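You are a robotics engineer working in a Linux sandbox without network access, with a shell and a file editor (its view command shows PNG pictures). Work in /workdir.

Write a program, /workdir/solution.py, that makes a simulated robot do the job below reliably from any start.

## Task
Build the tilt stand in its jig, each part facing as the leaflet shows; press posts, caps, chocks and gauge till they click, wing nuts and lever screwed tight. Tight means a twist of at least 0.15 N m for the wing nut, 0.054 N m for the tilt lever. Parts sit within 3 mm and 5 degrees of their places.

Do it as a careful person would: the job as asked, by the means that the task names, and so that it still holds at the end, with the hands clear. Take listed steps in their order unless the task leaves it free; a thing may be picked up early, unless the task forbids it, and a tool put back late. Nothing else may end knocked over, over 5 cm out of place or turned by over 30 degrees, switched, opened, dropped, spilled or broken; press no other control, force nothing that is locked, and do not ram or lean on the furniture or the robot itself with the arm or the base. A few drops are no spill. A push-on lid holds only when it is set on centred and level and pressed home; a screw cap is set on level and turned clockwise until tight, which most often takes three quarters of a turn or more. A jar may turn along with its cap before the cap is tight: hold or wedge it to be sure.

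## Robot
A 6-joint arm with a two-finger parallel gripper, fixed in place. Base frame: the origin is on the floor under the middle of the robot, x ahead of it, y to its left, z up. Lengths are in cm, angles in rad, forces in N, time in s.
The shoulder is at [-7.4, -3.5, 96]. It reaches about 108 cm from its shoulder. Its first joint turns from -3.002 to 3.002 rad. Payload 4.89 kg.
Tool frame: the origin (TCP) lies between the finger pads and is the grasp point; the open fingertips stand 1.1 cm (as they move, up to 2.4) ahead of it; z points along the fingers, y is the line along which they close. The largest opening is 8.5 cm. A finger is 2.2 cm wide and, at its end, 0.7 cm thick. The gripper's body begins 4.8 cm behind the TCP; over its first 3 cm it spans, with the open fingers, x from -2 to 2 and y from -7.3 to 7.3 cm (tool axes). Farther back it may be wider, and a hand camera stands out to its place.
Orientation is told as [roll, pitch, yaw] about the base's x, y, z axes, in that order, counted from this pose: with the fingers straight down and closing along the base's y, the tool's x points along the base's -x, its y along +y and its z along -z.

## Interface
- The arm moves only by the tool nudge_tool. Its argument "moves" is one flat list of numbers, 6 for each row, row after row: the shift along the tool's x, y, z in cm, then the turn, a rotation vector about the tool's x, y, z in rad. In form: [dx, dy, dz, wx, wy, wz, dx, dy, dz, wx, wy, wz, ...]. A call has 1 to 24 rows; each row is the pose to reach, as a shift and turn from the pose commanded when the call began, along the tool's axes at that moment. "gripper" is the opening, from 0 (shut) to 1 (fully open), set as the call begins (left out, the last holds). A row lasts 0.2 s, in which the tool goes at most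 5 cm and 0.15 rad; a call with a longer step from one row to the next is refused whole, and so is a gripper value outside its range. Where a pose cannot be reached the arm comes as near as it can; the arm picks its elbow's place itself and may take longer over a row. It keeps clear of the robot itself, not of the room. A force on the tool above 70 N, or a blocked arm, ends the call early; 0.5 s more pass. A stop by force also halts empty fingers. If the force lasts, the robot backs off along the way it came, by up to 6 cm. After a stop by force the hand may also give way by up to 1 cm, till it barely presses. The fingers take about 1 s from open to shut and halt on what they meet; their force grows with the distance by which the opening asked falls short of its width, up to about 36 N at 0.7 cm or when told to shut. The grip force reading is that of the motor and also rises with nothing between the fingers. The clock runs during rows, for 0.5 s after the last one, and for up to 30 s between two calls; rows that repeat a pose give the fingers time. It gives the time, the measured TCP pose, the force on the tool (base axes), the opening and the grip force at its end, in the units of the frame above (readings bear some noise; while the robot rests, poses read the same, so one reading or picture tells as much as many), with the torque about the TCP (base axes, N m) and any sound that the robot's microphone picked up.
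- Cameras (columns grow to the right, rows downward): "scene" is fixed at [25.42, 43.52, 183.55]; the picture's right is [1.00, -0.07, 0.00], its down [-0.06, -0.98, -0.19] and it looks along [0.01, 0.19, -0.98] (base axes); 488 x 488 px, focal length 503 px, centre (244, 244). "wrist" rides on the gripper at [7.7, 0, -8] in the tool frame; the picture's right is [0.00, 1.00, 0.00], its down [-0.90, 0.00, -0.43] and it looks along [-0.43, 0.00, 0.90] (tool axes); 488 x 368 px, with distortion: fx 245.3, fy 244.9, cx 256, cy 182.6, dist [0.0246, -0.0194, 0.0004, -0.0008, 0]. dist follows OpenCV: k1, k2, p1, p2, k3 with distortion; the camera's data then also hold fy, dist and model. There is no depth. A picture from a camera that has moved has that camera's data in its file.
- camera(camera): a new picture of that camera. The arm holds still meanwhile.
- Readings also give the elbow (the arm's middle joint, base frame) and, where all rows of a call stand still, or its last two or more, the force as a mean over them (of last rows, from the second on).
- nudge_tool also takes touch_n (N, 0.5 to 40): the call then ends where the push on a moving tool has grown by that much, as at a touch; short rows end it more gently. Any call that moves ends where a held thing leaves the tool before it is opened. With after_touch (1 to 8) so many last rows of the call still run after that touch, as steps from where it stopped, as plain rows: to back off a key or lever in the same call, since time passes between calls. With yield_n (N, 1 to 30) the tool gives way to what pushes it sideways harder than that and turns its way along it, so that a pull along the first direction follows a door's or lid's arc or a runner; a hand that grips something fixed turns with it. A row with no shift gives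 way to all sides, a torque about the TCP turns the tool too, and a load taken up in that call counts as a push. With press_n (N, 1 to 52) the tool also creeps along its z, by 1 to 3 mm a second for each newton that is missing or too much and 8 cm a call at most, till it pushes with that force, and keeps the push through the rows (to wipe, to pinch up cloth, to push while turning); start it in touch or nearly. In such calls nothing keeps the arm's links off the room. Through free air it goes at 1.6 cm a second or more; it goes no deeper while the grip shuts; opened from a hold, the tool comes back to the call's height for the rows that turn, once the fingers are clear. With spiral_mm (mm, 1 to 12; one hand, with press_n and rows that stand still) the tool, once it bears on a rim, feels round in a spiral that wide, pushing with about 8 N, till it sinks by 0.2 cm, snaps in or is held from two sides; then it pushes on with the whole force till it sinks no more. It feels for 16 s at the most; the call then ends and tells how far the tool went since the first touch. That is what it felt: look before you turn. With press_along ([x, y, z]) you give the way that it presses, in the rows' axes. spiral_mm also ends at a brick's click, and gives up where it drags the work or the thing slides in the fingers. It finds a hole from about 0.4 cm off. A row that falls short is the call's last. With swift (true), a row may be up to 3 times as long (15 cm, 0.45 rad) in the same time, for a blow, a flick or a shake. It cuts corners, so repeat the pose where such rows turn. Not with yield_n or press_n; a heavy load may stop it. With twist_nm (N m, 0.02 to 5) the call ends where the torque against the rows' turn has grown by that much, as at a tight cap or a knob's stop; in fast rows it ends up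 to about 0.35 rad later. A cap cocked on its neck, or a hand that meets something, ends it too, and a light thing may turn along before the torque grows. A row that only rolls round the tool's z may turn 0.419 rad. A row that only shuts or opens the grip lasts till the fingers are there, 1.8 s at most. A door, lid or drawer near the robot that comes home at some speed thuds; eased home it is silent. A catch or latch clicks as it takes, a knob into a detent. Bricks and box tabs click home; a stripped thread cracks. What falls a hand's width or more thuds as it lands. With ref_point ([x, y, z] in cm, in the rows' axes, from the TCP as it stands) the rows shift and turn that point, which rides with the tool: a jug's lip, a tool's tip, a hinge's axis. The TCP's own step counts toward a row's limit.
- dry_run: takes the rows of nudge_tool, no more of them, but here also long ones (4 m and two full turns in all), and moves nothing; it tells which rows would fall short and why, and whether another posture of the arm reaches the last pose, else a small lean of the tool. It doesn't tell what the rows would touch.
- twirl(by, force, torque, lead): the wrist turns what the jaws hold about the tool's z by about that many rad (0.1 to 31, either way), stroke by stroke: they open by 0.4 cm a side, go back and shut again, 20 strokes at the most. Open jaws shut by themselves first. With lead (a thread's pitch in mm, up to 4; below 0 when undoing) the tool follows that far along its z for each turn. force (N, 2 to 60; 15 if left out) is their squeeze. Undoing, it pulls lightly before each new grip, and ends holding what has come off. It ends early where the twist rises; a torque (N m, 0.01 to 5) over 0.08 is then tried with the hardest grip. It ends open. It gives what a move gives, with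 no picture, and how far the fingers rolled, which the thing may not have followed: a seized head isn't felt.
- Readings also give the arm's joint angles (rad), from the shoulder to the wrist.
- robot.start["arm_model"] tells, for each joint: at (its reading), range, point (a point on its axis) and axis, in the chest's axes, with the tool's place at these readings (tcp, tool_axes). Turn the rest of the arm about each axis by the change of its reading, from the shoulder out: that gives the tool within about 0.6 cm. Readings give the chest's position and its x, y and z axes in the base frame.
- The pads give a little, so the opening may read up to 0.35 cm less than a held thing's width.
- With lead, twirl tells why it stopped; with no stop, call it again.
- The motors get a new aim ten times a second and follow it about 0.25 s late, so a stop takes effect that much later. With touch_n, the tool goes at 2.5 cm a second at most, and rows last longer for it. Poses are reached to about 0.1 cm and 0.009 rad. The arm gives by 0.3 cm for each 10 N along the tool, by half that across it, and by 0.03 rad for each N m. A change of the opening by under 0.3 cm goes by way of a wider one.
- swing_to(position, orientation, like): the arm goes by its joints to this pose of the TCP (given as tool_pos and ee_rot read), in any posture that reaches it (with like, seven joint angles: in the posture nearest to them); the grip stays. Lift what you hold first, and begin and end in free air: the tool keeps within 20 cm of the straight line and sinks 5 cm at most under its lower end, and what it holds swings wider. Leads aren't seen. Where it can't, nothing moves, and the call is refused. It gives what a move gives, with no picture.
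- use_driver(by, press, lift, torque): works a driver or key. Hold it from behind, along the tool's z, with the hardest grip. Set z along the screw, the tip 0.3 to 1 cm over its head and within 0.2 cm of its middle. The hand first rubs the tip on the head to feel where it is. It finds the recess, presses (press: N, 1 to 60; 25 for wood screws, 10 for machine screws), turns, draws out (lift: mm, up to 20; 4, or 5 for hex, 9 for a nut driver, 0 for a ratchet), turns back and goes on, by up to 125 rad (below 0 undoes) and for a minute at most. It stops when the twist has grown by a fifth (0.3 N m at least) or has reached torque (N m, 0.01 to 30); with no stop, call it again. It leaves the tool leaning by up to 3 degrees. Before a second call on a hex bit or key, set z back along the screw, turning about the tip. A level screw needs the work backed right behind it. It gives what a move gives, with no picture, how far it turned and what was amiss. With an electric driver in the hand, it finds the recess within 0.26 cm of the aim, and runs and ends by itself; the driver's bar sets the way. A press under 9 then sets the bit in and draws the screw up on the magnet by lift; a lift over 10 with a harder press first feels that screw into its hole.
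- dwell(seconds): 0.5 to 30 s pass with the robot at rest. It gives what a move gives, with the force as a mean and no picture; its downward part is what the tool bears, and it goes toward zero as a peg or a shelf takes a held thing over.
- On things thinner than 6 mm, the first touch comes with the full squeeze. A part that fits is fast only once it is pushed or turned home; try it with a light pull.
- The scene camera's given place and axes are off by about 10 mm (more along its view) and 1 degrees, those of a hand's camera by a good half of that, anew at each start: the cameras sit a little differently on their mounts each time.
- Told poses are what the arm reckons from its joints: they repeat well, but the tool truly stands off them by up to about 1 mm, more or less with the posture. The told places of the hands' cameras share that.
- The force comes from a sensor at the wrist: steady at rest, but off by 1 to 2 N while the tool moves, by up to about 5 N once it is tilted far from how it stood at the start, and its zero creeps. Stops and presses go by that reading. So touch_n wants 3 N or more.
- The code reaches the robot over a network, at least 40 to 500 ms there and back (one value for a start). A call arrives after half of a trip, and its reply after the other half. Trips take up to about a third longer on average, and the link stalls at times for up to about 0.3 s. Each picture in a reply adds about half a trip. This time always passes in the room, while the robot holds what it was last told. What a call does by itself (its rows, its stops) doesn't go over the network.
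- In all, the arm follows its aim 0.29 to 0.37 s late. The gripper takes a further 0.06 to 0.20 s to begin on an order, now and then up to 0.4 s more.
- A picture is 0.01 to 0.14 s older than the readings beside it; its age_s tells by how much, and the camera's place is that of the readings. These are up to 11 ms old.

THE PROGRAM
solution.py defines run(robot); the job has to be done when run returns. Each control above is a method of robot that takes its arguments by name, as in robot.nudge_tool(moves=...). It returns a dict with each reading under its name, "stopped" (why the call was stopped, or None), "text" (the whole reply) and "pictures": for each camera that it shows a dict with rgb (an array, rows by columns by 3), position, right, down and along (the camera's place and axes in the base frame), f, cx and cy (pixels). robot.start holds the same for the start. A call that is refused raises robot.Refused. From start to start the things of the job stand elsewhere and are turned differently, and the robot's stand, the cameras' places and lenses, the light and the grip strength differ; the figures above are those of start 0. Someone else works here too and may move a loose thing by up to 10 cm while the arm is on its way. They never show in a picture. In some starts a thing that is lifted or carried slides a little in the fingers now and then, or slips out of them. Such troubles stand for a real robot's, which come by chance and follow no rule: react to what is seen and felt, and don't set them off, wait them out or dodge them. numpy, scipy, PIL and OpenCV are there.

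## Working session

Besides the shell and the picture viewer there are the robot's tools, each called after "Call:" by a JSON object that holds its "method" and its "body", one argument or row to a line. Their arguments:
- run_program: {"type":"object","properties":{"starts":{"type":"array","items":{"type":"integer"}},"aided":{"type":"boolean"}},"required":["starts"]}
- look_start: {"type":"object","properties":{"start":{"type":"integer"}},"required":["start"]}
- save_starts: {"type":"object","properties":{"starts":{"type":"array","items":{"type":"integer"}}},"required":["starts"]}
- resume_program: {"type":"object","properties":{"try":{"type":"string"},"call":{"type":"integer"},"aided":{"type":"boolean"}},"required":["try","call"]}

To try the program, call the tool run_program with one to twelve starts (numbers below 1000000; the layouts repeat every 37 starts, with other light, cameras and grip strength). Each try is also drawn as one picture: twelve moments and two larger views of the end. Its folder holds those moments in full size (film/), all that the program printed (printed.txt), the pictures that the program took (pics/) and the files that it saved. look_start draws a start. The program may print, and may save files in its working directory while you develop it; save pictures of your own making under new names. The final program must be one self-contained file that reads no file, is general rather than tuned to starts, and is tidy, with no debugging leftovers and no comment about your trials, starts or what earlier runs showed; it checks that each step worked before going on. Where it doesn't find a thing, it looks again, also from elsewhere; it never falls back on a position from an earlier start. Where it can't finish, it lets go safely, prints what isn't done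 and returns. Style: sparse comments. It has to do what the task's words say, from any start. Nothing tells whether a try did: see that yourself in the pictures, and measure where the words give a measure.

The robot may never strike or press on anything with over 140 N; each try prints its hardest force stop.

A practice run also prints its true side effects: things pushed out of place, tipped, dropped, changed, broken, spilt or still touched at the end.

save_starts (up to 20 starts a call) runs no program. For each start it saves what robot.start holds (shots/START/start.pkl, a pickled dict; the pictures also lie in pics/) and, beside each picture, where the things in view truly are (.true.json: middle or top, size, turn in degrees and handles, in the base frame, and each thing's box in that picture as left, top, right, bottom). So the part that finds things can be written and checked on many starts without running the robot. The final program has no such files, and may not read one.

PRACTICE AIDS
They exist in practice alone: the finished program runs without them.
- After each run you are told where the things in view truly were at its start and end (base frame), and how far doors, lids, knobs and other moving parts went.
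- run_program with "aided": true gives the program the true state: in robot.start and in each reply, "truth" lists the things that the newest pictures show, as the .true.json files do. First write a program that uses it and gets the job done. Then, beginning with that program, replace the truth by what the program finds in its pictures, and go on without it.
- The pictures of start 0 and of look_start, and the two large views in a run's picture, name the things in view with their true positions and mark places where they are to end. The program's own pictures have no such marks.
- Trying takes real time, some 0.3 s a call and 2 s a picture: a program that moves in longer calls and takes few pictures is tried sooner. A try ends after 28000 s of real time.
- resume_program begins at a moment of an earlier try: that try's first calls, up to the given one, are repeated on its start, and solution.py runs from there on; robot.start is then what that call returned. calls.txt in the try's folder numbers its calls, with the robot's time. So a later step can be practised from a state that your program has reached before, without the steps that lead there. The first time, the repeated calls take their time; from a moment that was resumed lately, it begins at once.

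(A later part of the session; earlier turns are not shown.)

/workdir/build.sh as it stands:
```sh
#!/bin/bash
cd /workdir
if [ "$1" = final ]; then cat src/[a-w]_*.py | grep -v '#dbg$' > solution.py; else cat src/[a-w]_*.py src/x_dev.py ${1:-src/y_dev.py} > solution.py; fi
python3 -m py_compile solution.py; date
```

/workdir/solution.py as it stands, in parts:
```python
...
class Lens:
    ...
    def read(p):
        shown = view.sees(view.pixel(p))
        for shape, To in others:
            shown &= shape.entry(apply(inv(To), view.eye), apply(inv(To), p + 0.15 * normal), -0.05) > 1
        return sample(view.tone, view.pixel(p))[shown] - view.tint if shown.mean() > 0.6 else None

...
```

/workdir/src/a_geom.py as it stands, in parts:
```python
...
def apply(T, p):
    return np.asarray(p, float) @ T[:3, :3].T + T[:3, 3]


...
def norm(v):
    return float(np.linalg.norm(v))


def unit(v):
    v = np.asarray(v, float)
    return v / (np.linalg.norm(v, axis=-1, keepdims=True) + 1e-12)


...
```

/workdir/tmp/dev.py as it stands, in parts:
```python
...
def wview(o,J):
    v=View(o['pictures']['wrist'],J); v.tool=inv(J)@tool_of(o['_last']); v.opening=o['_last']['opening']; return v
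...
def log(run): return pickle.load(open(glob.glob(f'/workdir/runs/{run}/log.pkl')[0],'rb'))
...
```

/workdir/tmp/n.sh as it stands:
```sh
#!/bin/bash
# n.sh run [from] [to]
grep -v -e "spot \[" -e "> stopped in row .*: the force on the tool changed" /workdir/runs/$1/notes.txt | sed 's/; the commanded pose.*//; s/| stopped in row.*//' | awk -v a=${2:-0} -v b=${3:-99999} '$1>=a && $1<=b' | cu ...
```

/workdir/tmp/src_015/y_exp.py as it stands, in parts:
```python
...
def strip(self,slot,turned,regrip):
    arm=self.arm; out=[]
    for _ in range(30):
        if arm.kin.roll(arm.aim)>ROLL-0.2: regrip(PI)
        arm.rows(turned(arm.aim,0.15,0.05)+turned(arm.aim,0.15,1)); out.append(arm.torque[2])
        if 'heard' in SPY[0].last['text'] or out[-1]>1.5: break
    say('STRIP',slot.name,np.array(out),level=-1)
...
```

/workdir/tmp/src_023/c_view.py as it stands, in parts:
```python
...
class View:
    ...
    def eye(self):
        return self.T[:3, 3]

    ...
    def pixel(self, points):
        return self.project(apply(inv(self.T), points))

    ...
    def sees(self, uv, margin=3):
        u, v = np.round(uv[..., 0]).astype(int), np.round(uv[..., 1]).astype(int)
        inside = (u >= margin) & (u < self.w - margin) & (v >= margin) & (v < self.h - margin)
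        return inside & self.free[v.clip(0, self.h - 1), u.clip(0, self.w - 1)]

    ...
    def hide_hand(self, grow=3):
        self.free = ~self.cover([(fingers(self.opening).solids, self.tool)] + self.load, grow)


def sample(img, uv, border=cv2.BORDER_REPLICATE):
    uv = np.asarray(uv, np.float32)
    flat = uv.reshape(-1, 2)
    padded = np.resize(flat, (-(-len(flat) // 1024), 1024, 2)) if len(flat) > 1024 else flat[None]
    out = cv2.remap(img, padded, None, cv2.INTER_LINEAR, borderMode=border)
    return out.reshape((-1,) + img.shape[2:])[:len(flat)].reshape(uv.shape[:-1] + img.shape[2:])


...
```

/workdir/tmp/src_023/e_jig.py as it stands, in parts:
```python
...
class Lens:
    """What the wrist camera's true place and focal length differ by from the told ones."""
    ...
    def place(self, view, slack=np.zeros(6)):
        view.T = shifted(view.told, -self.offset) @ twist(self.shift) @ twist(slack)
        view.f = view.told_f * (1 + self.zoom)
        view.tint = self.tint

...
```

```bash
cd /workdir && cat src/c_view.py src/e_jig.py src/f_fit.py
```

```text
# ---------------------------------------------------------------- pictures

# half-planes in log(red / green), log(green / blue), counted from the board's colour
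HUES = {'platform': [(-1, 0, -0.45)], 'chock': [(-0.6, 0.5, -0.275), (-1, 0, 0.7), (1, 0, 0.1)],
        'upright': [(1, -0.08, -0.58), (-0.62, 1, 0)], 'gauge': [(1, 0, -0.8), (0.62, -1, 0)]}


class View:
    """One picture and the pose of its camera."""

    def __init__(self, pic, frame=HERE):
        self.img = np.ascontiguousarray(pic['rgb']).astype(np.float32)
        self.h, self.w = self.img.shape[:2]
        u, _, vt = np.linalg.svd(np.c_[pic['right'], pic['down'], pic['along']])
        self.T = self.told = inv(frame) @ pose(pic['position'], u @ vt)
        self.f = self.told_f = np.array([pic['f'], pic.get('fy', pic['f'])])
        self.c = np.array([pic['cx'], pic['cy']]) - 0.5
        self.dist = np.array(pic.get('dist', np.zeros(5)), float)
        self.free = np.ones((self.h, self.w), bool)
        self.tool, self.opening, self.load = None, None, []
        self.colours = {}
        r, g, b = cv2.split(np.log(cv2.GaussianBlur(self.img, (0, 0), 0.5) + 3))
        self.tone, self.tint = cv2.merge([r - g, g - b, (r + g + b) / 3]), np.zeros(3, np.float32)

    @property
    def eye(self):
        return self.T[:3, 3]

    def project(self, points):
        """Pixels of points given in the camera's frame."""
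        z = np.maximum(points[..., 2], 0.3)
        x, y = points[..., 0] / z, points[..., 1] / z
        k1, k2, p1, p2, k3 = self.dist
        r = np.minimum(x * x + y * y, 2.0)
        return np.stack([x * k + 2 * p1 * x * y + p2 * (r + 2 * x * x),
                         y * k + 2 * p2 * x * y + p1 * (r + 2 * y * y)], -1) * self.f + self.c

    def pixel(self, points):
        return self.project(apply(inv(self.T), points))

    def rays(self, uv):
        K = np.array([[self.f[0], 0, self.c[0]], [0, self.f[1], self.c[1]], [0, 0, 1]])
        xy = cv2.undistortPoints(np.asarray(uv, float).reshape(-1, 1, 2), K, self.dist).reshape(-1, 2)
        return unit(np.c_[xy, np.ones(len(xy))]) @ self.T[:3, :3].T

    def sees(self, uv, margin=3):
        u, v = np.round(uv[..., 0]).astype(int), np.round(uv[..., 1]).astype(int)
        inside = (u >= margin) & (u < self.w - margin) & (v >= margin) & (v < self.h - margin)
        return inside & self.free[v.clip(0, self.h - 1), u.clip(0, self.w - 1)]

    def colour(self, kind):
        """Where the picture has the colour of that kind of part, between 0 and 1."""
        if kind not in self.colours:
            red, yellow, _ = cv2.split(self.tone - self.tint)
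            margin = np.min([a * red + b * yellow + c for a, b, c in HUES[kind]], 0)
            self.colours[kind] = np.clip(0.5 + 4 * margin, 0, 1)
        return self.colours[kind]

    def stencil(self, kind):
        return cv2.merge([60 * self.colour(kind)] * 2)

    def cover(self, things, grow=0):
        """The pixels covered by (solids, pose) pairs."""
        mask = np.zeros((self.h, self.w), np.uint8)
        for solids, T in things:
            for solid in solids:
                p = apply(inv(self.T) @ T, solid.corners)
                ahead, behind = p[p[:, 2] > 1], p[p[:, 2] <= 1][:, None]
                if len(ahead):
                    p = np.vstack([ahead, *(ahead + (behind - ahead) * (1 - ahead[:, 2:]) / (behind - ahead)[..., 2:])])
                    uv = np.round(self.project(p) * 8).astype(np.int32)
                    cv2.fillConvexPoly(mask, cv2.convexHull(uv), 1, shift=3)
        return cv2.dilate(mask, np.ones((2 * grow + 1,) * 2, np.uint8)) > 0

    def hide_hand(self, grow=3):
        self.free = ~self.cover([(fingers(self.opening).solids, self.tool)] + self.load, grow)


def sample(img, uv, border=cv2.BORDER_REPLICATE):
    uv = np.asarray(uv, np.float32)
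    flat = uv.reshape(-1, 2)
    padded = np.resize(flat, (-(-len(flat) // 1024), 1024, 2)) if len(flat) > 1024 else flat[None]
    out = cv2.remap(img, padded, None, cv2.INTER_LINEAR, borderMode=border)
    return out.reshape((-1,) + img.shape[2:])[:len(flat)].reshape(uv.shape[:-1] + img.shape[2:])


class Edges:
    """The edges of a shape at pose T as one view should show them, and the picture's edges near them."""

    def __init__(self, view, shape, T, reach, others=(), img=None):
        C = inv(view.T) @ T
        idx, outline = shape.visible(inv(C)[:3, 3])
        p = apply(C, shape.point[idx])
        uv = view.project(p)
        along = view.project(p + 0.01 * shape.tangent[idx] @ C[:3, :3].T) - uv
        stretch = np.linalg.norm(along, axis=1) * p[:, 2] / (0.01 * view.f[0])
        ok = view.sees(uv) & (p[:, 2] > 2) & (stretch > 0.25)
        for other, To in others:
            if ok.any():
                O = inv(To) @ view.T
                ok[ok] = other.entry(O[:3, 3], apply(O, p[ok]), 0.1) > 1
        self.idx, self.p, self.uv, self.outline, self.C = idx[ok], p[ok], uv[ok], outline[ok], C
        spacing = shape.length[self.idx] * stretch[ok] * view.f[0] / self.p[:, 2]
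        self.weight = np.minimum(spacing / 3, 1)
        along = unit(along[ok])
        self.normal = np.c_[along[:, 1], -along[:, 0]]
        x, y, z = self.p.T
        a, b = (self.normal * view.f).T
        self.grad = np.c_[a / z, b / z, -(a * x + b * y) / z ** 2]
        self.offset = self.strength = np.zeros(0)
        if reach and len(self.idx):
            self.search(view.img if img is None else img, along, reach)

    def search(self, img, along, reach):
        s = np.arange(-reach - 1.5, reach + 1.6, 0.5)
        line = self.uv[:, None] + self.normal[:, None] * s[:, None]
        colour = sample(img, [line - along[:, None], line, line + along[:, None]]).mean(0)
        mean, change = colour.mean(1), colour[:, 3:] - colour[:, :-3]
        # a change of hue counts for more than one of brightness, which may be a shadow
        shade = np.einsum('nsc,nc->ns', change, unit(mean))
        step = np.sqrt(np.maximum(4 * (change ** 2).sum(2) - 3 * shade ** 2, 0))
        mid = (s[3:] + s[:-3])[1:-1] / 2
        before, here, after = step[:, :-2], step[:, 1:-1], step[:, 2:]
        peak = (here >= before) & (here > after)
        best = np.argmax(peak * np.sqrt(here) * np.exp(-0.5 * (mid / (0.6 * reach)) ** 2), axis=1)
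        row = np.arange(len(best))
        a, b, c = before[row, best], here[row, best], after[row, best]
        self.offset = mid[best] + np.clip(0.25 * (c - a) / np.maximum(2 * b - a - c, 1e-3), -0.25, 0.25)
        self.strength = peak[row, best] * b ** 3 / (b ** 3 + (5 + 0.04 * mean.mean(1)) ** 3)

    def pull(self, scale):
        return self.weight * self.strength / (1 + (self.offset / scale) ** 2) ** 2

    def by_object(self, centre):
        """How the edges move with a twist of the object about a point of its own frame."""
        g = self.grad @ self.C[:3, :3]
        return np.c_[g, np.cross(apply(inv(self.C), self.p) - centre, g)]

    def by_camera(self):
        return -np.c_[self.grad, np.cross(self.p, self.grad)]


# ---------------------------------------------------------------- finding the jig

BLUE_AREA = Shape([box(BOARD_X, BOARD_Y, (-0.1, 0)), box(11.6, 8.4, (0.2, 0.3))], step=0.6)


def blue_of(view):
    red, yellow, _ = cv2.split(cv2.GaussianBlur(view.tone, (0, 0), 1.0))
    plain = (red > -0.55) & (view.img.max(2) > 40)
    return (plain & (red + yellow < np.percentile((red + yellow)[plain], 5) + 0.27)).astype(np.float32)


def spot_board(views, middles, yaws, span):
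    """The jig's rough pose from the board's colour, tried around each of the middles, and how well it matches."""
    blues = [(2 * blue_of(v) - 1) * v.free for v in views]
    cells = np.stack(np.meshgrid(*[np.arange(-44, 45.0)] * 2), -1)
    templates = []
    for yaw in yaws:
        x, y = np.moveaxis(cells @ rz(yaw)[:2, :2], -1, 0)
        outside = np.maximum(abs(x) - BOARD_X[1], np.maximum(BOARD_Y[0] - y, y - BOARD_Y[1]))
        inside = np.maximum(11.6 - abs(x), 0) * np.maximum(8.4 - abs(y), 0) > 0
        templates.append(np.where(inside, -1, np.where(outside < 0, 1, -1.0 * (outside < 4))).astype(np.float32))
    best = (-1, HERE)
    for middle in middles:
        grid = middle + np.stack(np.meshgrid(*[np.arange(-44.0 - span, 45 + span)] * 2, [0]), -1)[:, :, 0]
        plans = [sample(blue, v.pixel(grid), cv2.BORDER_CONSTANT) for v, blue in zip(views, blues)]
        plan = sum(plans) / np.maximum(1, sum(abs(p) for p in plans))
        for yaw, template in zip(yaws, templates):
            _, score, _, (i, j) = cv2.minMaxLoc(cv2.matchTemplate(plan, template, cv2.TM_CCORR))
            if score / abs(template).sum() > best[0]:
                best = (score / abs(template).sum(), pose(grid[j + 44, i + 44], rz(yaw)))
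    return best


class Lens:
    """What the wrist camera's true place and focal length differ by from the told ones."""

    def __init__(self):
        self.shift, self.zoom, self.offset = np.zeros(6), 0.0, np.zeros(3)
        self.tint = np.zeros(3, np.float32)

    def place(self, view, slack=np.zeros(6)):
        view.T = shifted(view.told, -self.offset) @ twist(self.shift) @ twist(slack)
        view.f = view.told_f * (1 + self.zoom)
        view.tint = self.tint

    def calibrate(self, views, jig, height_known=False):
        """Fits lens and jig to the board's edges; gives the jig's pose in the views' frame and the share of edges found."""
        if len(views) > 3:
            A = np.vstack([np.c_[v.tool[:3, :3], np.eye(3)] for v in views])
            self.offset = np.linalg.lstsq(A, np.concatenate([(v.told - v.tool)[:3, 3] for v in views]), rcond=None)[0][3:]
        sigma = np.r_[3, 3, 0.01 if height_known else 3, 0.001, 0.001, 0.05, 1, 1, 1.5, 0.02, 0.02, 0.02, 0.005, ([0.03] * 3 + [0.0012] * 3) * len(views)]
        x = np.r_[untwist(jig), self.shift, self.zoom, np.zeros(6 * len(views))]
        masks = [cv2.GaussianBlur(blue_of(v), (0, 0), 1)[..., None].repeat(3, 2) * 100 for v in views]
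        for reach in (20, 20, 16, 12, 10, 8, 6, 5, 4, 4, 3, 3, 2, 2, 1.5, 1.5)[9 * height_known:]:
            H, g, found = np.diag(sigma ** -2), -x / sigma ** 2, []
            for i, view in enumerate(views):
                own = np.arange(13 + 6 * i, 19 + 6 * i)
                self.place(view, x[own])
                view.hide_hand(int(reach) + 2)
                T = twist(x)
                for e in ([Edges(view, BLUE_AREA, T, reach, img=masks[i])] if reach > 5 else
                          [Edges(view, BOARD, T, reach, [(BASE, T)]), Edges(view, BASE, T, reach, [(BOARD, T)])]):
                    A = np.c_[e.by_object(0), e.by_camera(), ((e.uv - view.c) * e.normal).sum(1), e.by_camera()]
                    w = e.pull(reach / 2.5) * min(1, 4 / reach) ** 2
                    cols = np.r_[:13, own]
                    H[np.ix_(cols, cols)] += A.T @ (A * w[:, None])
                    g[cols] += A.T @ (w * e.offset)
                    found.append((w.sum(), e.weight.sum()))
            x += np.linalg.solve(H, g)
            self.shift, self.zoom = x[6:12].copy(), x[12]
        self.tint = np.median(np.vstack([v.tone[m[..., 0] > 99] for v, m in zip(views, masks)]), 0)
        self.slacks = x[13:].reshape(-1, 6)
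        return twist(x), np.divide(*np.sum(found, 0))


# ---------------------------------------------------------------- poses from pictures

FREE = np.array([1, 1, 1, 0.5, 0.5, 0.5])
FLAT = np.array([1, 1, 0.003, 0.001, 0.001, 0.5])


def about(T, centre, x):
    """T moved by the twist x, given in the outer axes about the point centre of its own frame."""
    c = apply(T, centre)
    return pose(c + x[:3], rot(x[3:])) @ pose(-c) @ T


def in_reach(shape, T, others):
    c = apply(T, shape.centre)
    return [(s, To) for s, To in others if norm(apply(To, s.centre) - c) < s.radius + shape.radius + 12]


def refine(shape, T, views, others, sigma=FREE, reaches=(5, 4, 3, 2, 1.5, 1.5), axes=np.eye(3), colour=None, pivot=None):
    """Fits a pose to the edges in the views, or to the outline of a colour.

    sigma tells how far the pose may stray from T along the axes, and about them at the pivot.
    """
    x, pivot = np.zeros(6), shape.centre if pivot is None else pivot
    frame = np.kron(np.eye(2), axes)
    prior = frame @ np.diag(np.asarray(sigma, float) ** -2) @ frame.T
    for reach in reaches:
        now = about(T, pivot, x)
        H, g = prior.copy(), -prior @ x
        for view in views:
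            e = Edges(view, shape, now, reach, others, view.stencil(colour) if colour else None)
            A, w = e.by_object(pivot) @ np.kron(np.eye(2), now[:3, :3].T), 4 * e.pull(0.3 + reach / (1.5 if colour else 3))
            if colour:
                w *= e.outline & (shape.tags[e.idx] != 'steel')
            H += A.T @ (A * w[:, None])
            g += A.T @ (w * e.offset)
        x = x + np.linalg.solve(H, g)
    return about(T, pivot, x)


def evidence(shape, T, views, others):
    """The length of edge that the views confirm at that pose, and the length that they should show."""
    edges = [Edges(view, shape, T, 2.5, others) for view in views]
    return (sum((e.weight * e.strength * np.exp(-0.5 * (e.offset / 0.75) ** 2)).sum() for e in edges),
            sum(e.weight.sum() for e in edges) + 1e-6)


def gap(shape, T, others, least=3.0):
    """The least distance between a shape and the others, negative where they overlap."""
    c = apply(T, shape.centre)
    for other, To in others:
        if norm(c - apply(To, other.centre)) < shape.radius + other.radius + least:
            between = inv(To) @ T
            for a, b, M in ((shape, other, between), (other, shape, inv(between))):
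                points = apply(M, a.hull)
                points = points[(abs(points - b.centre) < b.hi - b.centre + max(least, 0)).all(1)]
                if len(points):
                    least = min(least, b.depth(points).min())
    return least


@functools.lru_cache(None)
def attitudes(kind):
    """Rotations that cover the ways a part can lie, each look once."""
    k = np.arange(130) + 0.5
    z = 1 - k / 65
    ups = np.vstack([EZ, EX, EY, -EZ, -EX, -EY, np.c_[np.cos(2.4 * k), np.sin(2.4 * k), 0 * k] * np.sqrt(1 - z * z)[:, None] + np.outer(z, EZ)])
    if kind in ROUND:
        ups = np.c_[np.hypot(ups[:, 0], ups[:, 1]), 0 * ups[:, 0], ups[:, 2]]
    kept = []
    for up in ups[ups[:, 2] > (0.7 if kind == 'platform' else -2)]:
        if all(up @ R @ other < 0.975 for other in kept for R in LOOKALIKE[kind]):
            kept.append(up)
    yaws = np.arange(0, 2 * PI, PI / (30 if kind == 'platform' else 15))
    return np.array([rz(yaw) @ (turn_to(up, EZ) if up[2] > -0.99 else HALF_TURNS[2]) for up in kept for yaw in yaws])


def guesses(kind, centre, views, fixed, count, spread=5):
    """Rough poses around centre whose edges run along those of the pictures, the best first."""
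    shape, turns = SHAPES[kind], attitudes(kind)
    size, bins = 12, 8
    cell = shape.radius / (size - 2)
    pick = np.linspace(0, len(shape.point) - 1, min(len(shape.point), 400)).astype(int)
    shifts = np.stack(np.meshgrid(*[np.arange(-spread, spread + 1.0)] * 3), -1).reshape(-1, 3)
    shifts = shifts[np.linalg.norm(shifts, axis=1) <= spread]
    total = np.zeros((len(turns), len(shifts)), np.float32)
    for view in views:
        distance = norm(centre - view.eye)
        R = turn_to(view.T[:3, 2], unit(centre - view.eye)) @ view.T[:3, :3]
        ticks = np.arange(-2 * (size + spread), 2 * (size + spread) + 1) * cell / 2
        uv = view.pixel(centre + np.stack(np.meshgrid(ticks, ticks), -1) @ R[:, :2].T)
        blur = max(0.5, 0.3 * cell * view.f[0] / distance)
        source = view.colour(kind)[..., None] * 0.7 if kind in HUES else view.tone * np.float32([1.5, 1.5, 1])
        patch = sample(cv2.GaussianBlur(source, (0, 0), blur), uv).reshape(len(ticks), len(ticks), -1)
        gy, gx = np.gradient(patch, axis=(0, 1))
        xx, xy, yy = (gx * gx).sum(2), (gx * gy).sum(2), (gy * gy).sum(2)
        strong = (xx + yy) / (xx + yy + 0.035 ** 2)
        facing = np.arctan2(2 * xy, xx - yy) / 2
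        usable = view.sees(uv)
        if kind not in HUES:
            usable &= sample(seams(view, fixed), uv) < 0.3
        answer = np.array([cv2.GaussianBlur((strong * np.cos(facing - b * PI / bins) ** 6 - 0.16) * usable, (0, 0), 0.9)[::2, ::2]
                           for b in range(bins)], np.float32)
        windows = np.lib.stride_tricks.sliding_window_view(answer, (2 * spread + 1,) * 2, (1, 2)).reshape(-1, (2 * spread + 1) ** 2)
        local = (R.T @ turns).astype(np.float32).transpose(0, 2, 1)
        p, t, n, m = (a[pick].astype(np.float32) @ local for a in (shape.point - shape.centre, shape.tangent, shape.n, shape.m))
        p[..., 2] += distance
        a, b = (p * n).sum(-1) < 0, (p * m).sum(-1) < 0
        o, i = np.nonzero(((a != b) | (a & ~shape.smooth[pick] & (kind not in HUES))) & (shape.tags[pick] != 'steel'))
        p, t = p[o, i], t[o, i]
        col, row = np.clip(np.round(p[:, :2] * distance / p[:, 2:] / cell).astype(int) + size, 0, 2 * size).T
        way = np.round(np.arctan2(t[:, 0], -t[:, 1]) * bins / PI).astype(int) % bins
        weight = shape.length[pick][i] * np.hypot(t[:, 0], t[:, 1])
        templates = sparse.csr_matrix((weight.astype(np.float32), (o, (way * (2 * size + 1) + row) * (2 * size + 1) + col)), (len(turns), len(windows)))
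        col, row = np.round(shifts @ R[:, :2]).astype(int).T + spread
        total += (templates @ windows)[:, row * (2 * spread + 1) + col]
    found = []
    best = total.argmax(1)
    square = abs(turns[:, 2]).max(1) > 0.999
    order = np.argsort(-total.max(1))
    for o in np.r_[order[square[order]][:count // 2], order[:40 * count]]:
        T = pose(centre + shifts[best[o]] * cell - turns[o] @ shape.centre, turns[o])
        if all(not alike(kind, T, other, 2.5 * cell, 0.4) for other in found):
            found.append(T)
            if len(found) == count:
                break
    return found


def seams(view, fixed):
    """A picture of the edges of things that are known already."""
    mask = np.zeros((view.h, view.w), np.float32)
    for shape, T in fixed:
        e = Edges(view, shape, T, 0)
        for uv, along in zip(e.uv, e.normal[:, ::-1] * (-2.5, 2.5)):
            cv2.line(mask, np.round(uv - along).astype(int), np.round(uv + along).astype(int), 1, 2)
    return mask


def alike(kind, A, B, shift, turn):
    centre = SHAPES[kind].centre
    if norm(apply(A, centre) - apply(B, centre)) > shift:
        return False
    if kind in ROUND:
        return max(A[:3, 2] @ B[:3, :3] @ R[:, 2] for R in LOOKALIKE[kind]) > np.cos(turn)
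    return max(np.trace(A[:3, :3].T @ B[:3, :3] @ R) for R in LOOKALIKE[kind]) > 1 + 2 * np.cos(turn)


def outline_match(kind, T, views, others):
    """How well the part's outline at that pose covers the patch of its colour, between 0 and 1."""
    shape = SHAPES[kind]
    both = either = 1e-6
    for view in views:
        drawn = view.cover([([s for s in shape.solids if s.tag != 'steel'], T)])
        rows, cols = np.nonzero(cv2.dilate(drawn.astype(np.uint8), np.ones((13, 13), np.uint8)) & view.free)
        if len(rows):
            seen, drawn = view.colour(kind)[rows, cols], drawn[rows, cols]
            both += (seen * drawn).sum()
            either += np.maximum(seen, drawn).sum()
            # what another part hides need not show the colour
            bare = np.c_[cols, rows][drawn & (seen < 0.5)][::5]
            if len(bare):
                ends = view.eye + view.rays(bare) * (norm(apply(T, shape.centre) - view.eye) - shape.radius / 2)
                hidden = [other.entry(apply(inv(To), view.eye), apply(inv(To), ends)) < 1 for other, To in others if other in SHAPES.values()]
                either -= 4 * np.any(hidden, 0).sum()
    return both / max(either, both)


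def rested(kind, T, others):
    """The pose turned flat onto the nearest face and lowered onto what is below; None if it lies askew."""
    shape = SHAPES[kind]
    axis = np.argmax(abs(T[2, :3]))
    if abs(T[2, axis]) < np.cos(0.17) or (axis != 2 and kind in ROUND):
        return None
    T = about(T, shape.centre, np.r_[0, 0, 0, rotvec(turn_to(T[:3, axis] * np.sign(T[2, axis]), EZ))])
    low = apply(T, shape.corners)[:, 2].min()
    floor = min((TABLE, 0, BASE_TOP, AXLE + DECK), key=lambda z: abs(z - low))
    return shifted(T, EZ * (floor - low)) if abs(floor - low) < 0.35 else None


def merit(kind, T, views, others):
    """How well a pose explains the views and obeys gravity; also the share of its edges that is seen."""
    shape = SHAPES[kind]
    found, due = evidence(shape, T, views, others)
    value = found - 0.3 * due
    if kind in HUES:
        value += due * (outline_match(kind, T, views, others) - 0.8)
    x, y, z = apply(T, shape.centre)
    if z < ground(x, y) - 0.15 and kind != 'washer':
        return min(value, 0), 0.0
    clear, on_peg = gap(shape, T, others), kind in ROUND and abs(T[2, 2]) > 0.9
    astray = max(0, clear - 0.12, -clear - (0.6 if on_peg else 0.2 if kind in ROUND else 0.12))
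    return value - abs(value) * min(astray, 0.8), found / due


def locate(kind, centre, views, others, count=10, spread=5):
    """The best pose of a part near centre: (merit, share of edges seen, pose)."""
    shape = SHAPES[kind]
    others = in_reach(shape, pose(centre), others)
    results, tried = [], []
    for T in guesses(kind, centre, views, others, count, spread):
        if kind in HUES:
            T = refine(shape, T, views, (), reaches=(14, 10, 7, 5, 3) if shape.radius > 3 else (5, 3), colour=kind)
        else:
            T = refine(shape, T, views, (), reaches=(6, 4, 3) if shape.radius > 2.5 else (3,))
        if any(alike(kind, T, other, 0.1, 0.04) for other in tried):
            continue
        tried.append(T)
        T = refine(shape, T, views, others, reaches=(3, 2, 2))
        results.append((*merit(kind, T, views, others), T))
    results.sort(key=lambda r: -r[0])
    best = max((polish(kind, T, views, others) for _, _, T in results[:3]), key=lambda r: r[0])
    if 0.4 < best[1] < 0.7 and kind in ('lever', 'post'):
        # a shiny stem shows false edges along its highlights
        for end, way in itertools.product((0.5, shape.hi[2] - 1), np.arange(8) * PI / 4):
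            T = about(best[2], EZ * end, np.r_[0, 0, 0, best[2][:3, :3] @ rz(way) @ EX * 0.11])
            results.append(polish(kind, T, views, others))
    return max([best] + results[len(tried):], key=lambda r: r[0])


def polish(kind, T, views, others):
    shape = SHAPES[kind]
    T = refine(shape, T, views, others, reaches=(2, 2, 1.5, 1.5))
    best = (*merit(kind, T, views, others), T)
    flat = rested(kind, T, others)
    if flat is not None:
        flat = refine(shape, flat, views, others, FLAT, (3, 2, 1.5, 1.5))
        value, share = merit(kind, flat, views, others)
        if value > best[0] - 0.1 * abs(best[0]):
            return max(value, best[0]), share, flat
    return best


def laid_true(kind, T):
    """The pose of a round part, spun so that its y axis is level; a washer's upper face counts as its top."""
    if kind == 'washer' and T[2, 2] < 0:
        T = T @ pose(2 * SHAPES[kind].centre, HALF_TURNS[2])
    return T @ pose(R=rz(np.arctan2(T[2, 1], T[2, 0]))) if tilt_of(T) > 0.02 else T


def spots(x, y, z):
    return np.array(list(itertools.product(*map(np.atleast_1d, (x, y, z)))), float)


def seam(x, y, z, normal):
    return 'seam', spots(x, y, z), (-0.22 * EZ, 0.22 * EZ), normal, 0.17


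# what tells look-alike poses apart: points on a mark, steps to plain surface beside it, the face's normal
# and the contrast to expect
RUN, DOT = np.linspace(-1, 1, 15), np.array([-0.07, 0, 0.07])
MARKS = {
    'cap': [('hole', spots(DOT, np.r_[DOT - 1, DOT + 1], 0), (-0.48 * EY, 0.48 * EY), -EZ, 0.45)]
           + [seam(s * 0.69, 1.4 * RUN, 0.71, s * EX) for s in SIDES],
    'gauge': [('display', spots(1.2 * RUN, -0.99, (2.0, 2.3)), (-1.45 * EZ,), -EY, 0.7),
              ('slot', spots(0.9 * RUN, DOT, 0), (-0.7 * EY, 0.7 * EY), -EZ, 0.35)]
             + [seam(1.5 * RUN, s * 0.99, 0.8, s * EY) for s in SIDES] + [seam(s * 1.89, 0.7 * RUN, 0.8, s * EX) for s in SIDES],
    'post': [('hole', spots(DOT, DOT, 0), (-0.47 * EX, 0.47 * EX), -EZ, 0.45)],
}
GAUGE_TONE = np.array([[1.3, 0, 0]])


def mark_odds(mark, T, view, others):
    """The log odds from one view that a mark is where the pose has it."""
    name, points, steps, normal, contrast = mark
    points, steps, normal = apply(T, points), np.array(steps) @ T[:3, :3].T, T[:3, :3] @ normal
    layer = 0 if name == 'display' else 2

    def read(p):
        shown = view.sees(view.pixel(p))
        for shape, To in others:
            shown &= shape.entry(apply(inv(To), view.eye), apply(inv(To), p + 0.15 * normal), -0.05) > 1
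        return sample(view.tone, view.pixel(p))[shown] - view.tint if shown.mean() > 0.6 else None

    frontal = unit(view.eye - points.mean(0)) @ normal
    readings = []
    for shift in np.outer((-0.08, 0, 0.08), unit(steps[0])) if frontal > 0.2 else ():
        on, *beside = (read(points + shift + step) for step in [0, *steps])
        beside = [GAUGE_TONE if b is None and name == 'display' else b for b in beside]
        if on is not None and all(b is not None for b in beside):
            lower = np.array([b.mean(0) - on.mean(0) for b in beside])
            readings.append((norm(lower.mean(0)) if name == 'slot' else lower[:, layer].min(), max(b[:, layer].std() for b in beside)))
    if not readings:
        return 0.0
    seen, grain = max(readings)
    odds = contrast * (seen - contrast / 2) / (0.2 * contrast + 0.6 * grain) ** 2
    # on an upright face a seam is lost among highlights
    trust = {'seam': max(normal[2], 0.1), 'slot': 0.5}.get(name, 1)
    return np.clip(odds, -3, 5) * trust * min(1, 3 * (frontal - 0.15))


def facing(kind, T, views, others):
    """The look-alike of a pose whose holes, seam and display are where the views show them, and its lead in log odds."""
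    if kind not in MARKS:
        return T, np.inf
    centre, others = SHAPES[kind].centre, in_reach(SHAPES[kind], T, others)
    options = [T @ pose(centre - R @ centre, R) for R in LOOKALIKE[kind]]
    scores = [0.7 * U[2, 2] + sum(mark_odds(mark, U, view, others) for view in views for mark in MARKS[kind]) for U in options]
    best = int(np.argmax(scores))
    rivals = [s for s, U in zip(scores, options) if (inv(U) @ options[best])[2, 2] < 0.9 or (kind == 'gauge' and U is not options[best])]
    return options[best], scores[best] - max(rivals)
```

```bash
cd /workdir && for s in "124 150 178" "125 92 120" "128 95 123" "132 128 156" "135 122 150"; do set -- $s; echo == $1; W=150 tmp/n.sh 024_start$1 $2 $3 | grep -v "^.* >" ; done; grep -H -A0 " down [1-9]" runs/024_*/notes.txt | awk '{print $1,$4,$5,$6}' | cut -c6-
```

```text
== 124
150 t245 grip washer 1.8 1.8 -0.023 0.022 [0.84 -0.04 0.49]
153 t250 feel 39 0.85 [0.033 -0.018 0.008 0.004 -0.002 -0]
153 t250 host [0.004 0.028 -0.021 -0 -0 0.001] 103 113
158 t258 down 0 0.754 0.73 [0.7 -0.7 1.2] [-0.055 0.037]
160 t259 feel 39 0.84 [0.004 0 0.042 0.004 -0.002 0]
160 t259 host [0.007 0.029 -0.028 0 -0 0] 100 110
165 t266 down 1 0.7 0.73 [0.6 -0.6 0.2] [-0.014 -0.047]
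167 t268 feel 38 0.83 [-0.011 -0.003 0.003 0.003 -0.001 -0]
167 t268 host [-0.002 0.044 -0.016 -0 -0 0.001] 99 109
172 t275 down 2 0.701 0.73 [0.9 -0.3 0.3] [-0.02 -0.017]
173 t293 spiral -0.186 [-0.78 -1.91 7.88] [-0.02 0.053]
177 t298 SITS right washer [-0.09 -0.014 0.076 0.001 -0.001 0.001] 50 56
== 125
93 t176 grip washer 1.8 1.73 -0.046 -0.054 [-0.2 0.02 0.26]
96 t183 feel 4 0.36 [-0.001 0 -0.025 -0.001 0.001 0]
96 t183 host [0.014 -0.01 0.046 0 0 0.001] 105 113
101 t191 down 0 0.57 0.73 [0.4 0.201 0.5] [-0.019 0.004]
103 t193 feel 0 0.3 [-0.015 -0.001 -0.006 -0.001 -0.001 0]
103 t193 host [-0.025 -0.006 0.012 0 0 0.001] 100 108
108 t201 down 1 0.607 0.73 [0.7 -0.299 0.3] [0.041 -0.041]
110 t202 feel 9 0.43 [0.026 0.003 0.001 -0.001 -0 0]
110 t202 host [-0.007 0.036 0.009 0 0 0.001] 96 105
115 t210 down 2 0.7 0.73 [0.1 -0.1 0.5] [0.006 0.027]
116 t214 spiral -0.211 [-0.879 -1.061 6.97] [0.096 -0.103]
119 t218 SITS left washer [-0.016 0.073 0.05 -0.001 -0 0] 45 54
== 128
96 t172 grip washer 1.8 1.79 0.034 0.001 [0.276 -0.488 -0.06]
99 t177 feel 35 0.83 [-0.002 -0.024 0.055 0.003 -0 -0]
99 t177 host [-0.013 -0.009 0.05 -0 0.001 -0.001] 140 228
104 t184 down 0 0.676 0.73 [0.849 -0.424 0.8] [0.041 0.022]
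106 t186 feel 35 0.82 [-0.012 -0.02 0.038 0.003 -0.001 -0]
106 t186 host [-0.026 0.011 0.083 -0.001 0.002 -0.003] 141 222
111 t193 down 1 0.648 0.73 [0.424 0.424 0.5] [0.01 -0.011]
113 t194 feel 36 0.83 [0.012 -0.012 0.033 0.001 -0.001 0]
113 t194 host [-0.029 0.01 0.06 -0.001 0.001 -0.003] 143 223
118 t201 down 2 0.793 0.73 [0.354 0.071 1] [0.014 0.088]
119 t205 spiral -0.207 [0.319 -1.605 7.47] [0.036 -0.003]
122 t208 SITS left washer [0.032 -0.03 0.13 0.001 -0 -0.002] 45 54
== 132
129 t258 grip washer 1.8 1.68 0.016 0.019 [-0.537 0.099 0.15]
132 t265 feel 29 0.72 [0.04 -0.028 0.08 0.001 0.008 0]
132 t265 host [-0.013 0.043 -0.019 -0 0 0.002] 125 133
137 t274 down 0 0.887 0.73 [0 0.141 0.4] [0.015 0.061]
139 t276 feel 29 0.72 [0.023 -0.002 0.136 0 0.007 -0]
139 t276 host [-0.011 0.031 -0.027 -0 0 0.002] 122 130
144 t284 down 1 0.814 0.73 [-0.495 -0.354 0.2] [0.019 0]
146 t286 feel 29 0.73 [0.002 -0.002 0.111 -0 0.004 -0]
146 t286 host [-0.021 0.043 -0.02 -0 -0 0.003] 121 128
151 t295 down 2 0.802 0.73 [-0.212 -0.778 0.4] [0.011 -0.009]
152 t299 spiral -0.038 [-1.209 -2.538 6.16] [0.033 -0.058]
155 t302 SITS right washer [0.021 -0.039 0.104 0.001 0.001 -0] 43 55
== 135
123 t245 grip washer 1.8 1.73 -0.007 0.001 [-0.69 -0.18 0.42]
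126 t252 feel 31 0.76 [-0.039 -0.026 0.088 0.005 -0.002 -0]
126 t252 host [-0.023 -0.036 -0.009 -0 -0 -0.001] 104 114
131 t261 down 0 0.633 0.73 [-0.6 -0 0.2] [0.04 0.071]
133 t262 feel 31 0.77 [-0.017 -0.011 0.038 0.002 -0.003 0]
133 t262 host [-0.047 -0.023 0.022 0 -0 -0.001] 101 111
138 t271 down 1 0.649 0.73 [-1.5 -0.1 0.5] [0.051 -0.034]
140 t273 feel 33 0.78 [-0.006 -0.014 0.048 0.001 -0.002 0]
140 t273 host [-0.023 -0.017 0.005 -0 -0 -0.001] 102 110
145 t282 down 2 0.695 0.73 [-1.1 0.1 -0.1] [-0.011 -0.018]
146 t300 spiral -0.124 [-3.31 -0.07 7.29] [0.039 -0.048]
150 t305 SITS right washer [0.013 -0.054 0.113 0.001 -0.001 -0] 41 53
024_start124/notes.txt:122 1 0.654 0.73

024_start124/notes.txt:129 2 0.04 0.73

024_start124/notes.txt:165 1 0.7 0.73

024_start124/notes.txt:172 2 0.701 0.73

024_start124/notes.txt:368 1 0.86 1.1

024_start124/notes.txt:375 2 -0.018 1.1

024_start125/notes.txt:108 1 0.607 0.73

024_start125/notes.txt:115 2 0.7 0.73

024_start126/notes.txt:142 1 0.048 0.73

024_start128/notes.txt:111 1 0.648 0.73

024_start128/notes.txt:118 2 0.793 0.73

024_start128/notes.txt:338 1 0.867 1.1

024_start128/notes.txt:345 2 0.021 1.1

024_start130/notes.txt:90 1 0.024 2.04

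024_start130/notes.txt:339 1 0.543 1.1

024_start130/notes.txt:346 2 -0.336 1.1

024_start131/notes.txt:137 1 0.753 0.73

024_start131/notes.txt:144 2 0.035 0.73

024_start132/notes.txt:144 1 0.814 0.73

024_start132/notes.txt:151 2 0.802 0.73

024_start132/notes.txt:184 1 0.695 0.98

024_start134/notes.txt:145 1 0.779 0.73

024_start134/notes.txt:152 2 0.016 0.73

024_start134/notes.txt:349 1 0.9 1.1

024_start134/notes.txt:356 2 -0.072 1.1

024_start135/notes.txt:138 1 0.649 0.73

024_start135/notes.txt:145 2 0.695 0.73

024_start135/notes.txt:237 1 0.951 0.98

024_start135/notes.txt:244 2 0.708 0.98
```

```bash
cd /workdir && ./build.sh final && wc solution.py && cat > tmp/lint.py <<'E'
import ast,collections,re
src=open('/workdir/solution.py').read(); tree=ast.parse(src)
loads=collections.Counter(); 
for n in ast.walk(tree):
    if isinstance(n,ast.Name) and isinstance(n.ctx,ast.Load): loads[n.id]+=1
    if isinstance(n,ast.Attribute) and isinstance(n.ctx,ast.Load): loads[n.attr]+=1
for n in ast.walk(tree):
    if isinstance(n,(ast.FunctionDef,ast.ClassDef)) and not loads[n.name] and not n.name.startswith('__'): print('unused def',n.name)
    if isinstance(n,ast.Attribute) and isinstance(n.ctx,ast.Store) and not loads[n.attr]: print('unused attr',n.attr,n.lineno)
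    if isinstance(n,(ast.Import,ast.ImportFrom)):
        for a in n.names:
            if not loads[a.asname or a.name]: print('unused import',a.name)
for n in tree.body:
    if isinstance(n,ast.Assign):
        for m in ast.walk(n):
            if isinstance(m,ast.Name) and isinstance(m.ctx,ast.Store) and not loads[m.id]: print('unused global',m.id)
for f in ast.walk(tree):
    if isinstance(f,ast.FunctionDef):
        ld={m.id for m in ast.walk(f) if isinstance(m,ast.Name) and isinstance(m.ctx,ast.Load)}
        for m in ast.walk(f):
            if isinstance(m,ast.Name) and isinstance(m.ctx,ast.Store) and m.id not in ld and m.id!='_': print('unused local',f.name,m.id)
        for a in f.args.args:
            if a.arg not in ld and a.arg!='self': print('unused arg',f.name,a.arg)
L=src.splitlines()
print('longest',sorted((len(l),i+1) for i,l in enumerate(L))[-25:])
print('comments',sum(l.strip().startswith('#') for l in L),'docstrings',src.count('"""')//2)
E
python3 tmp/lint.py; grep -n -i -e "say(" -e dbg -e truth -e "open(" -e pickle -e "print(" solution.py; grep -n "^ *#" solution.py
```

```text
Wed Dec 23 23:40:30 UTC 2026
  2097  13773 104069 solution.py
unused global _
unused arg rested others
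longest [(134, 1977), (135, 971), (136, 1061), (136, 1083), (137, 273), (137, 989), (137, 1507), (137, 1974), (138, 1067), (138, 1767), (140, 280), (142, 853), (144, 756), (144, 1082), (145, 1255), (145, 1630), (145, 1637), (145, 1898), (145, 1944), (148, 2006), (152, 803), (152, 1080), (154, 666), (163, 321), (164, 1091)]
comments 33 docstrings 107
2090:            print('Not seen in place at the end: ' + ', '.join(amiss) if amiss else 'The tilt stand is built.')
2092:            print(f'Stopped: {reason}. Not done:', ', '.join(slot.name for slot in self.slots if slot.part is None))
22:# ---------------------------------------------------------------- geometry
99:# ---------------------------------------------------------------- shapes
176:        # where two pieces meet flush there is no edge
212:# ---------------------------------------------------------------- the kit
274:# where the jig offers parts on pegs
283:# turns that leave a part's outline as it is
324:# ---------------------------------------------------------------- pictures
326:# half-planes in log(red / green), log(green / blue), counted from the board's colour
443:        # a change of hue counts for more than one of brightness, which may be a shadow
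467:# ---------------------------------------------------------------- arm
616:# ---------------------------------------------------------------- finding the jig
691:# ---------------------------------------------------------------- poses from pictures
849:            # what another part hides need not show the colour
903:        # a shiny stem shows false edges along its highlights
938:# what tells look-alike poses apart: points on a mark, steps to plain surface beside it, the face's normal
939:# and the contrast to expect
976:    # on an upright face a seam is lost among highlights
993:# ---------------------------------------------------------------- what lies where
1029:        # the kind of part being fitted and its place, where one that is lost may have stayed
1183:# ---------------------------------------------------------------- planning
1186:# closing directions, middle, width, half length and heights of the faces, and how good a hold they give
1404:            # a part that is laid down is to have its top towards the robot, from where the hand can right it
1500:# ---------------------------------------------------------------- looking
1506:# where the camera looks on the bench: x, y, distance, the way it faces and its tilt
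1648:# ---------------------------------------------------------------- handling
1766:            # one picture hardly tells depth, so a slide counts only where it explains much more
1801:# ---------------------------------------------------------------- the job
1832:# how far the hand may lean from the vertical as it fits a part
1834:# the twist that the task asks for and the one aimed at, in N m, and the turn by which it is approached
1837:# a washer is let go this far above its seat, where the fingertips still clear the foot
1940:        # the platform's collars leave little play, and it would twist in the fingers if it felt its way
1961:            # if it stands on the pins higher than it should, it hangs that much lower in the fingers
2046:            # what has clicked or come tight is fast, and pulling at it would lift the stand
```

```bash
cd /workdir && ls runs/024_start124 runs/024_start124/film | head -40; ls runs/024_start124/pics | head -20
```

```text
runs/024_start124:
calls.txt
film
film.png
log.pkl
notes.txt
pics
printed.txt
solution.py

runs/024_start124/film:
00_0s.png
01_31s.png
02_84s.png
03_136s.png
04_194s.png
05_272s.png
06_393s.png
07_543s.png
08_710s.png
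09_875s.png
10_1026s.png
11_1175s.png
000_scene.json
000_scene.png
000_wrist.json
000_wrist.png
001_scene.json
001_scene.png
003_wrist.json
003_wrist.png
006_wrist.json
006_wrist.png
008_wrist.json
008_wrist.png
010_wrist.json
010_wrist.png
013_wrist.json
013_wrist.png
015_wrist.json
015_wrist.png
017_wrist.json
017_wrist.png
```

View /workdir/runs/024_start124/film.png

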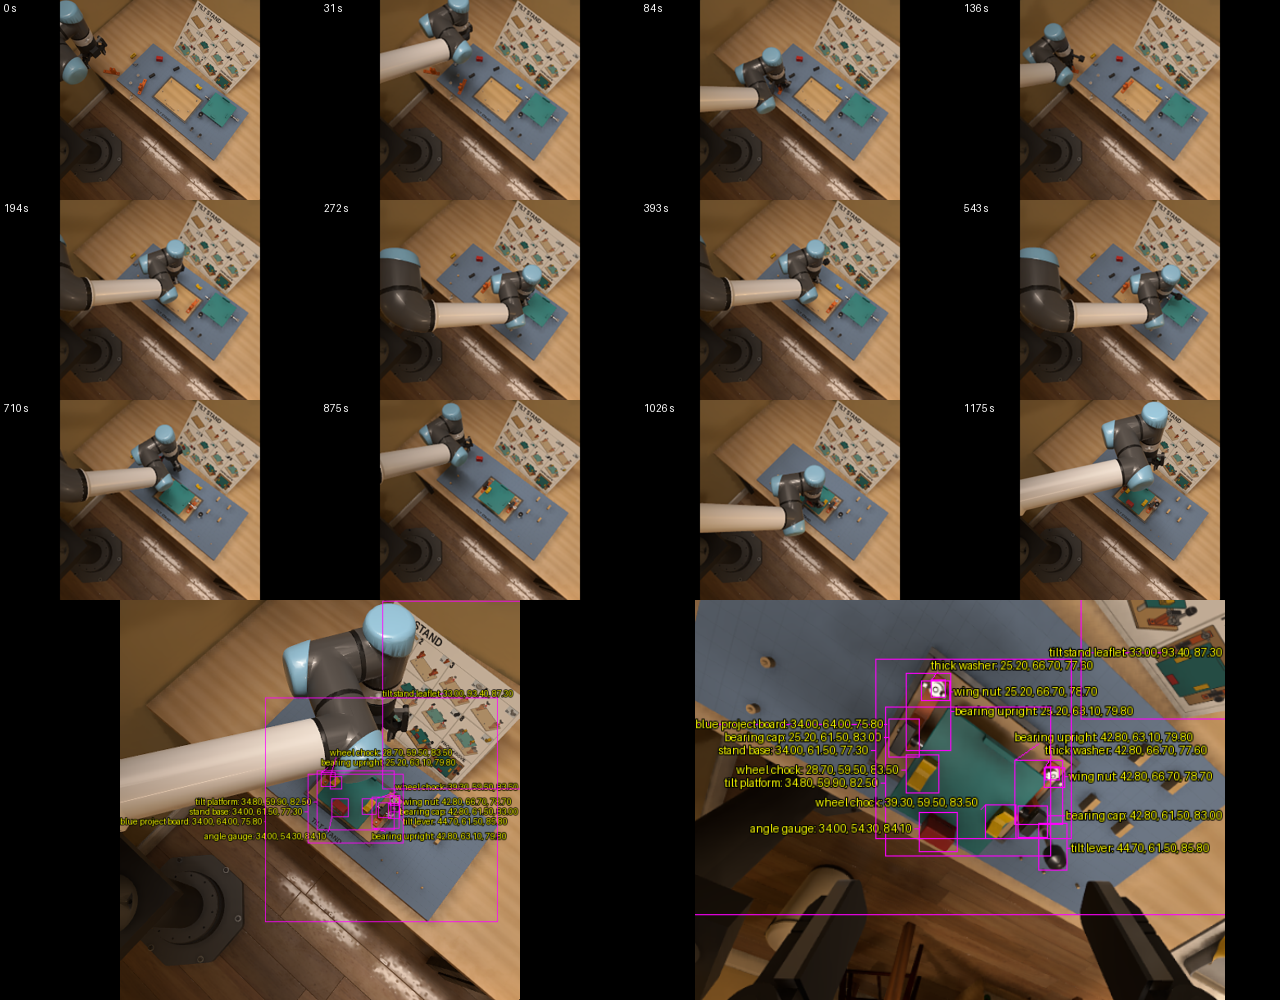

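```bash
cd /workdir && ls tmp/*.png | xargs -n1 basename | grep -i -e leaf -e lf | head; cat > tmp/leaf.py <<'E'
exec(open('/workdir/tmp/dev.py').read())
ims=[]
for run in ('024_start124','024_start127','024_start132'):
    L=log(run); cams=[o for t,o in L if t.startswith('cam') and 'wrist' in o['pictures']]
    st=cams[-1]['_state']; J=st['frame']; lens=Lens(); lens.__dict__=st['lens']
    g=np.stack(np.meshgrid(np.arange(-21,21,0.06),np.arange(30,0,-0.06),[0]),-1)[:,:,0]
    P=apply(st['leaflet'],g); best=np.zeros(g.shape[:2]); out=np.zeros(g.shape[:2]+(3,))
    for o in cams:
        v=wview(o,J); lens.place(v); v.hide_hand(8)
        if v.eye[2]<12: continue
        uv=v.pixel(P); d=P-v.eye; q=v.sees(uv)*(d@v.T[:3,2]>1)*np.maximum(0,-unit(d)@st['leaflet'][:3,2])/np.linalg.norm(d,axis=2)
        m=q>best*1.15; out[m]=sample(v.img,uv)[m]; best[m]=q[m]
    ims.append(out[...,::-1].astype(np.uint8))
cv2.imwrite('/workdir/tmp/leaf3.png',np.hstack(ims))
E
python3 tmp/leaf.py
```

```text
(no output)
```

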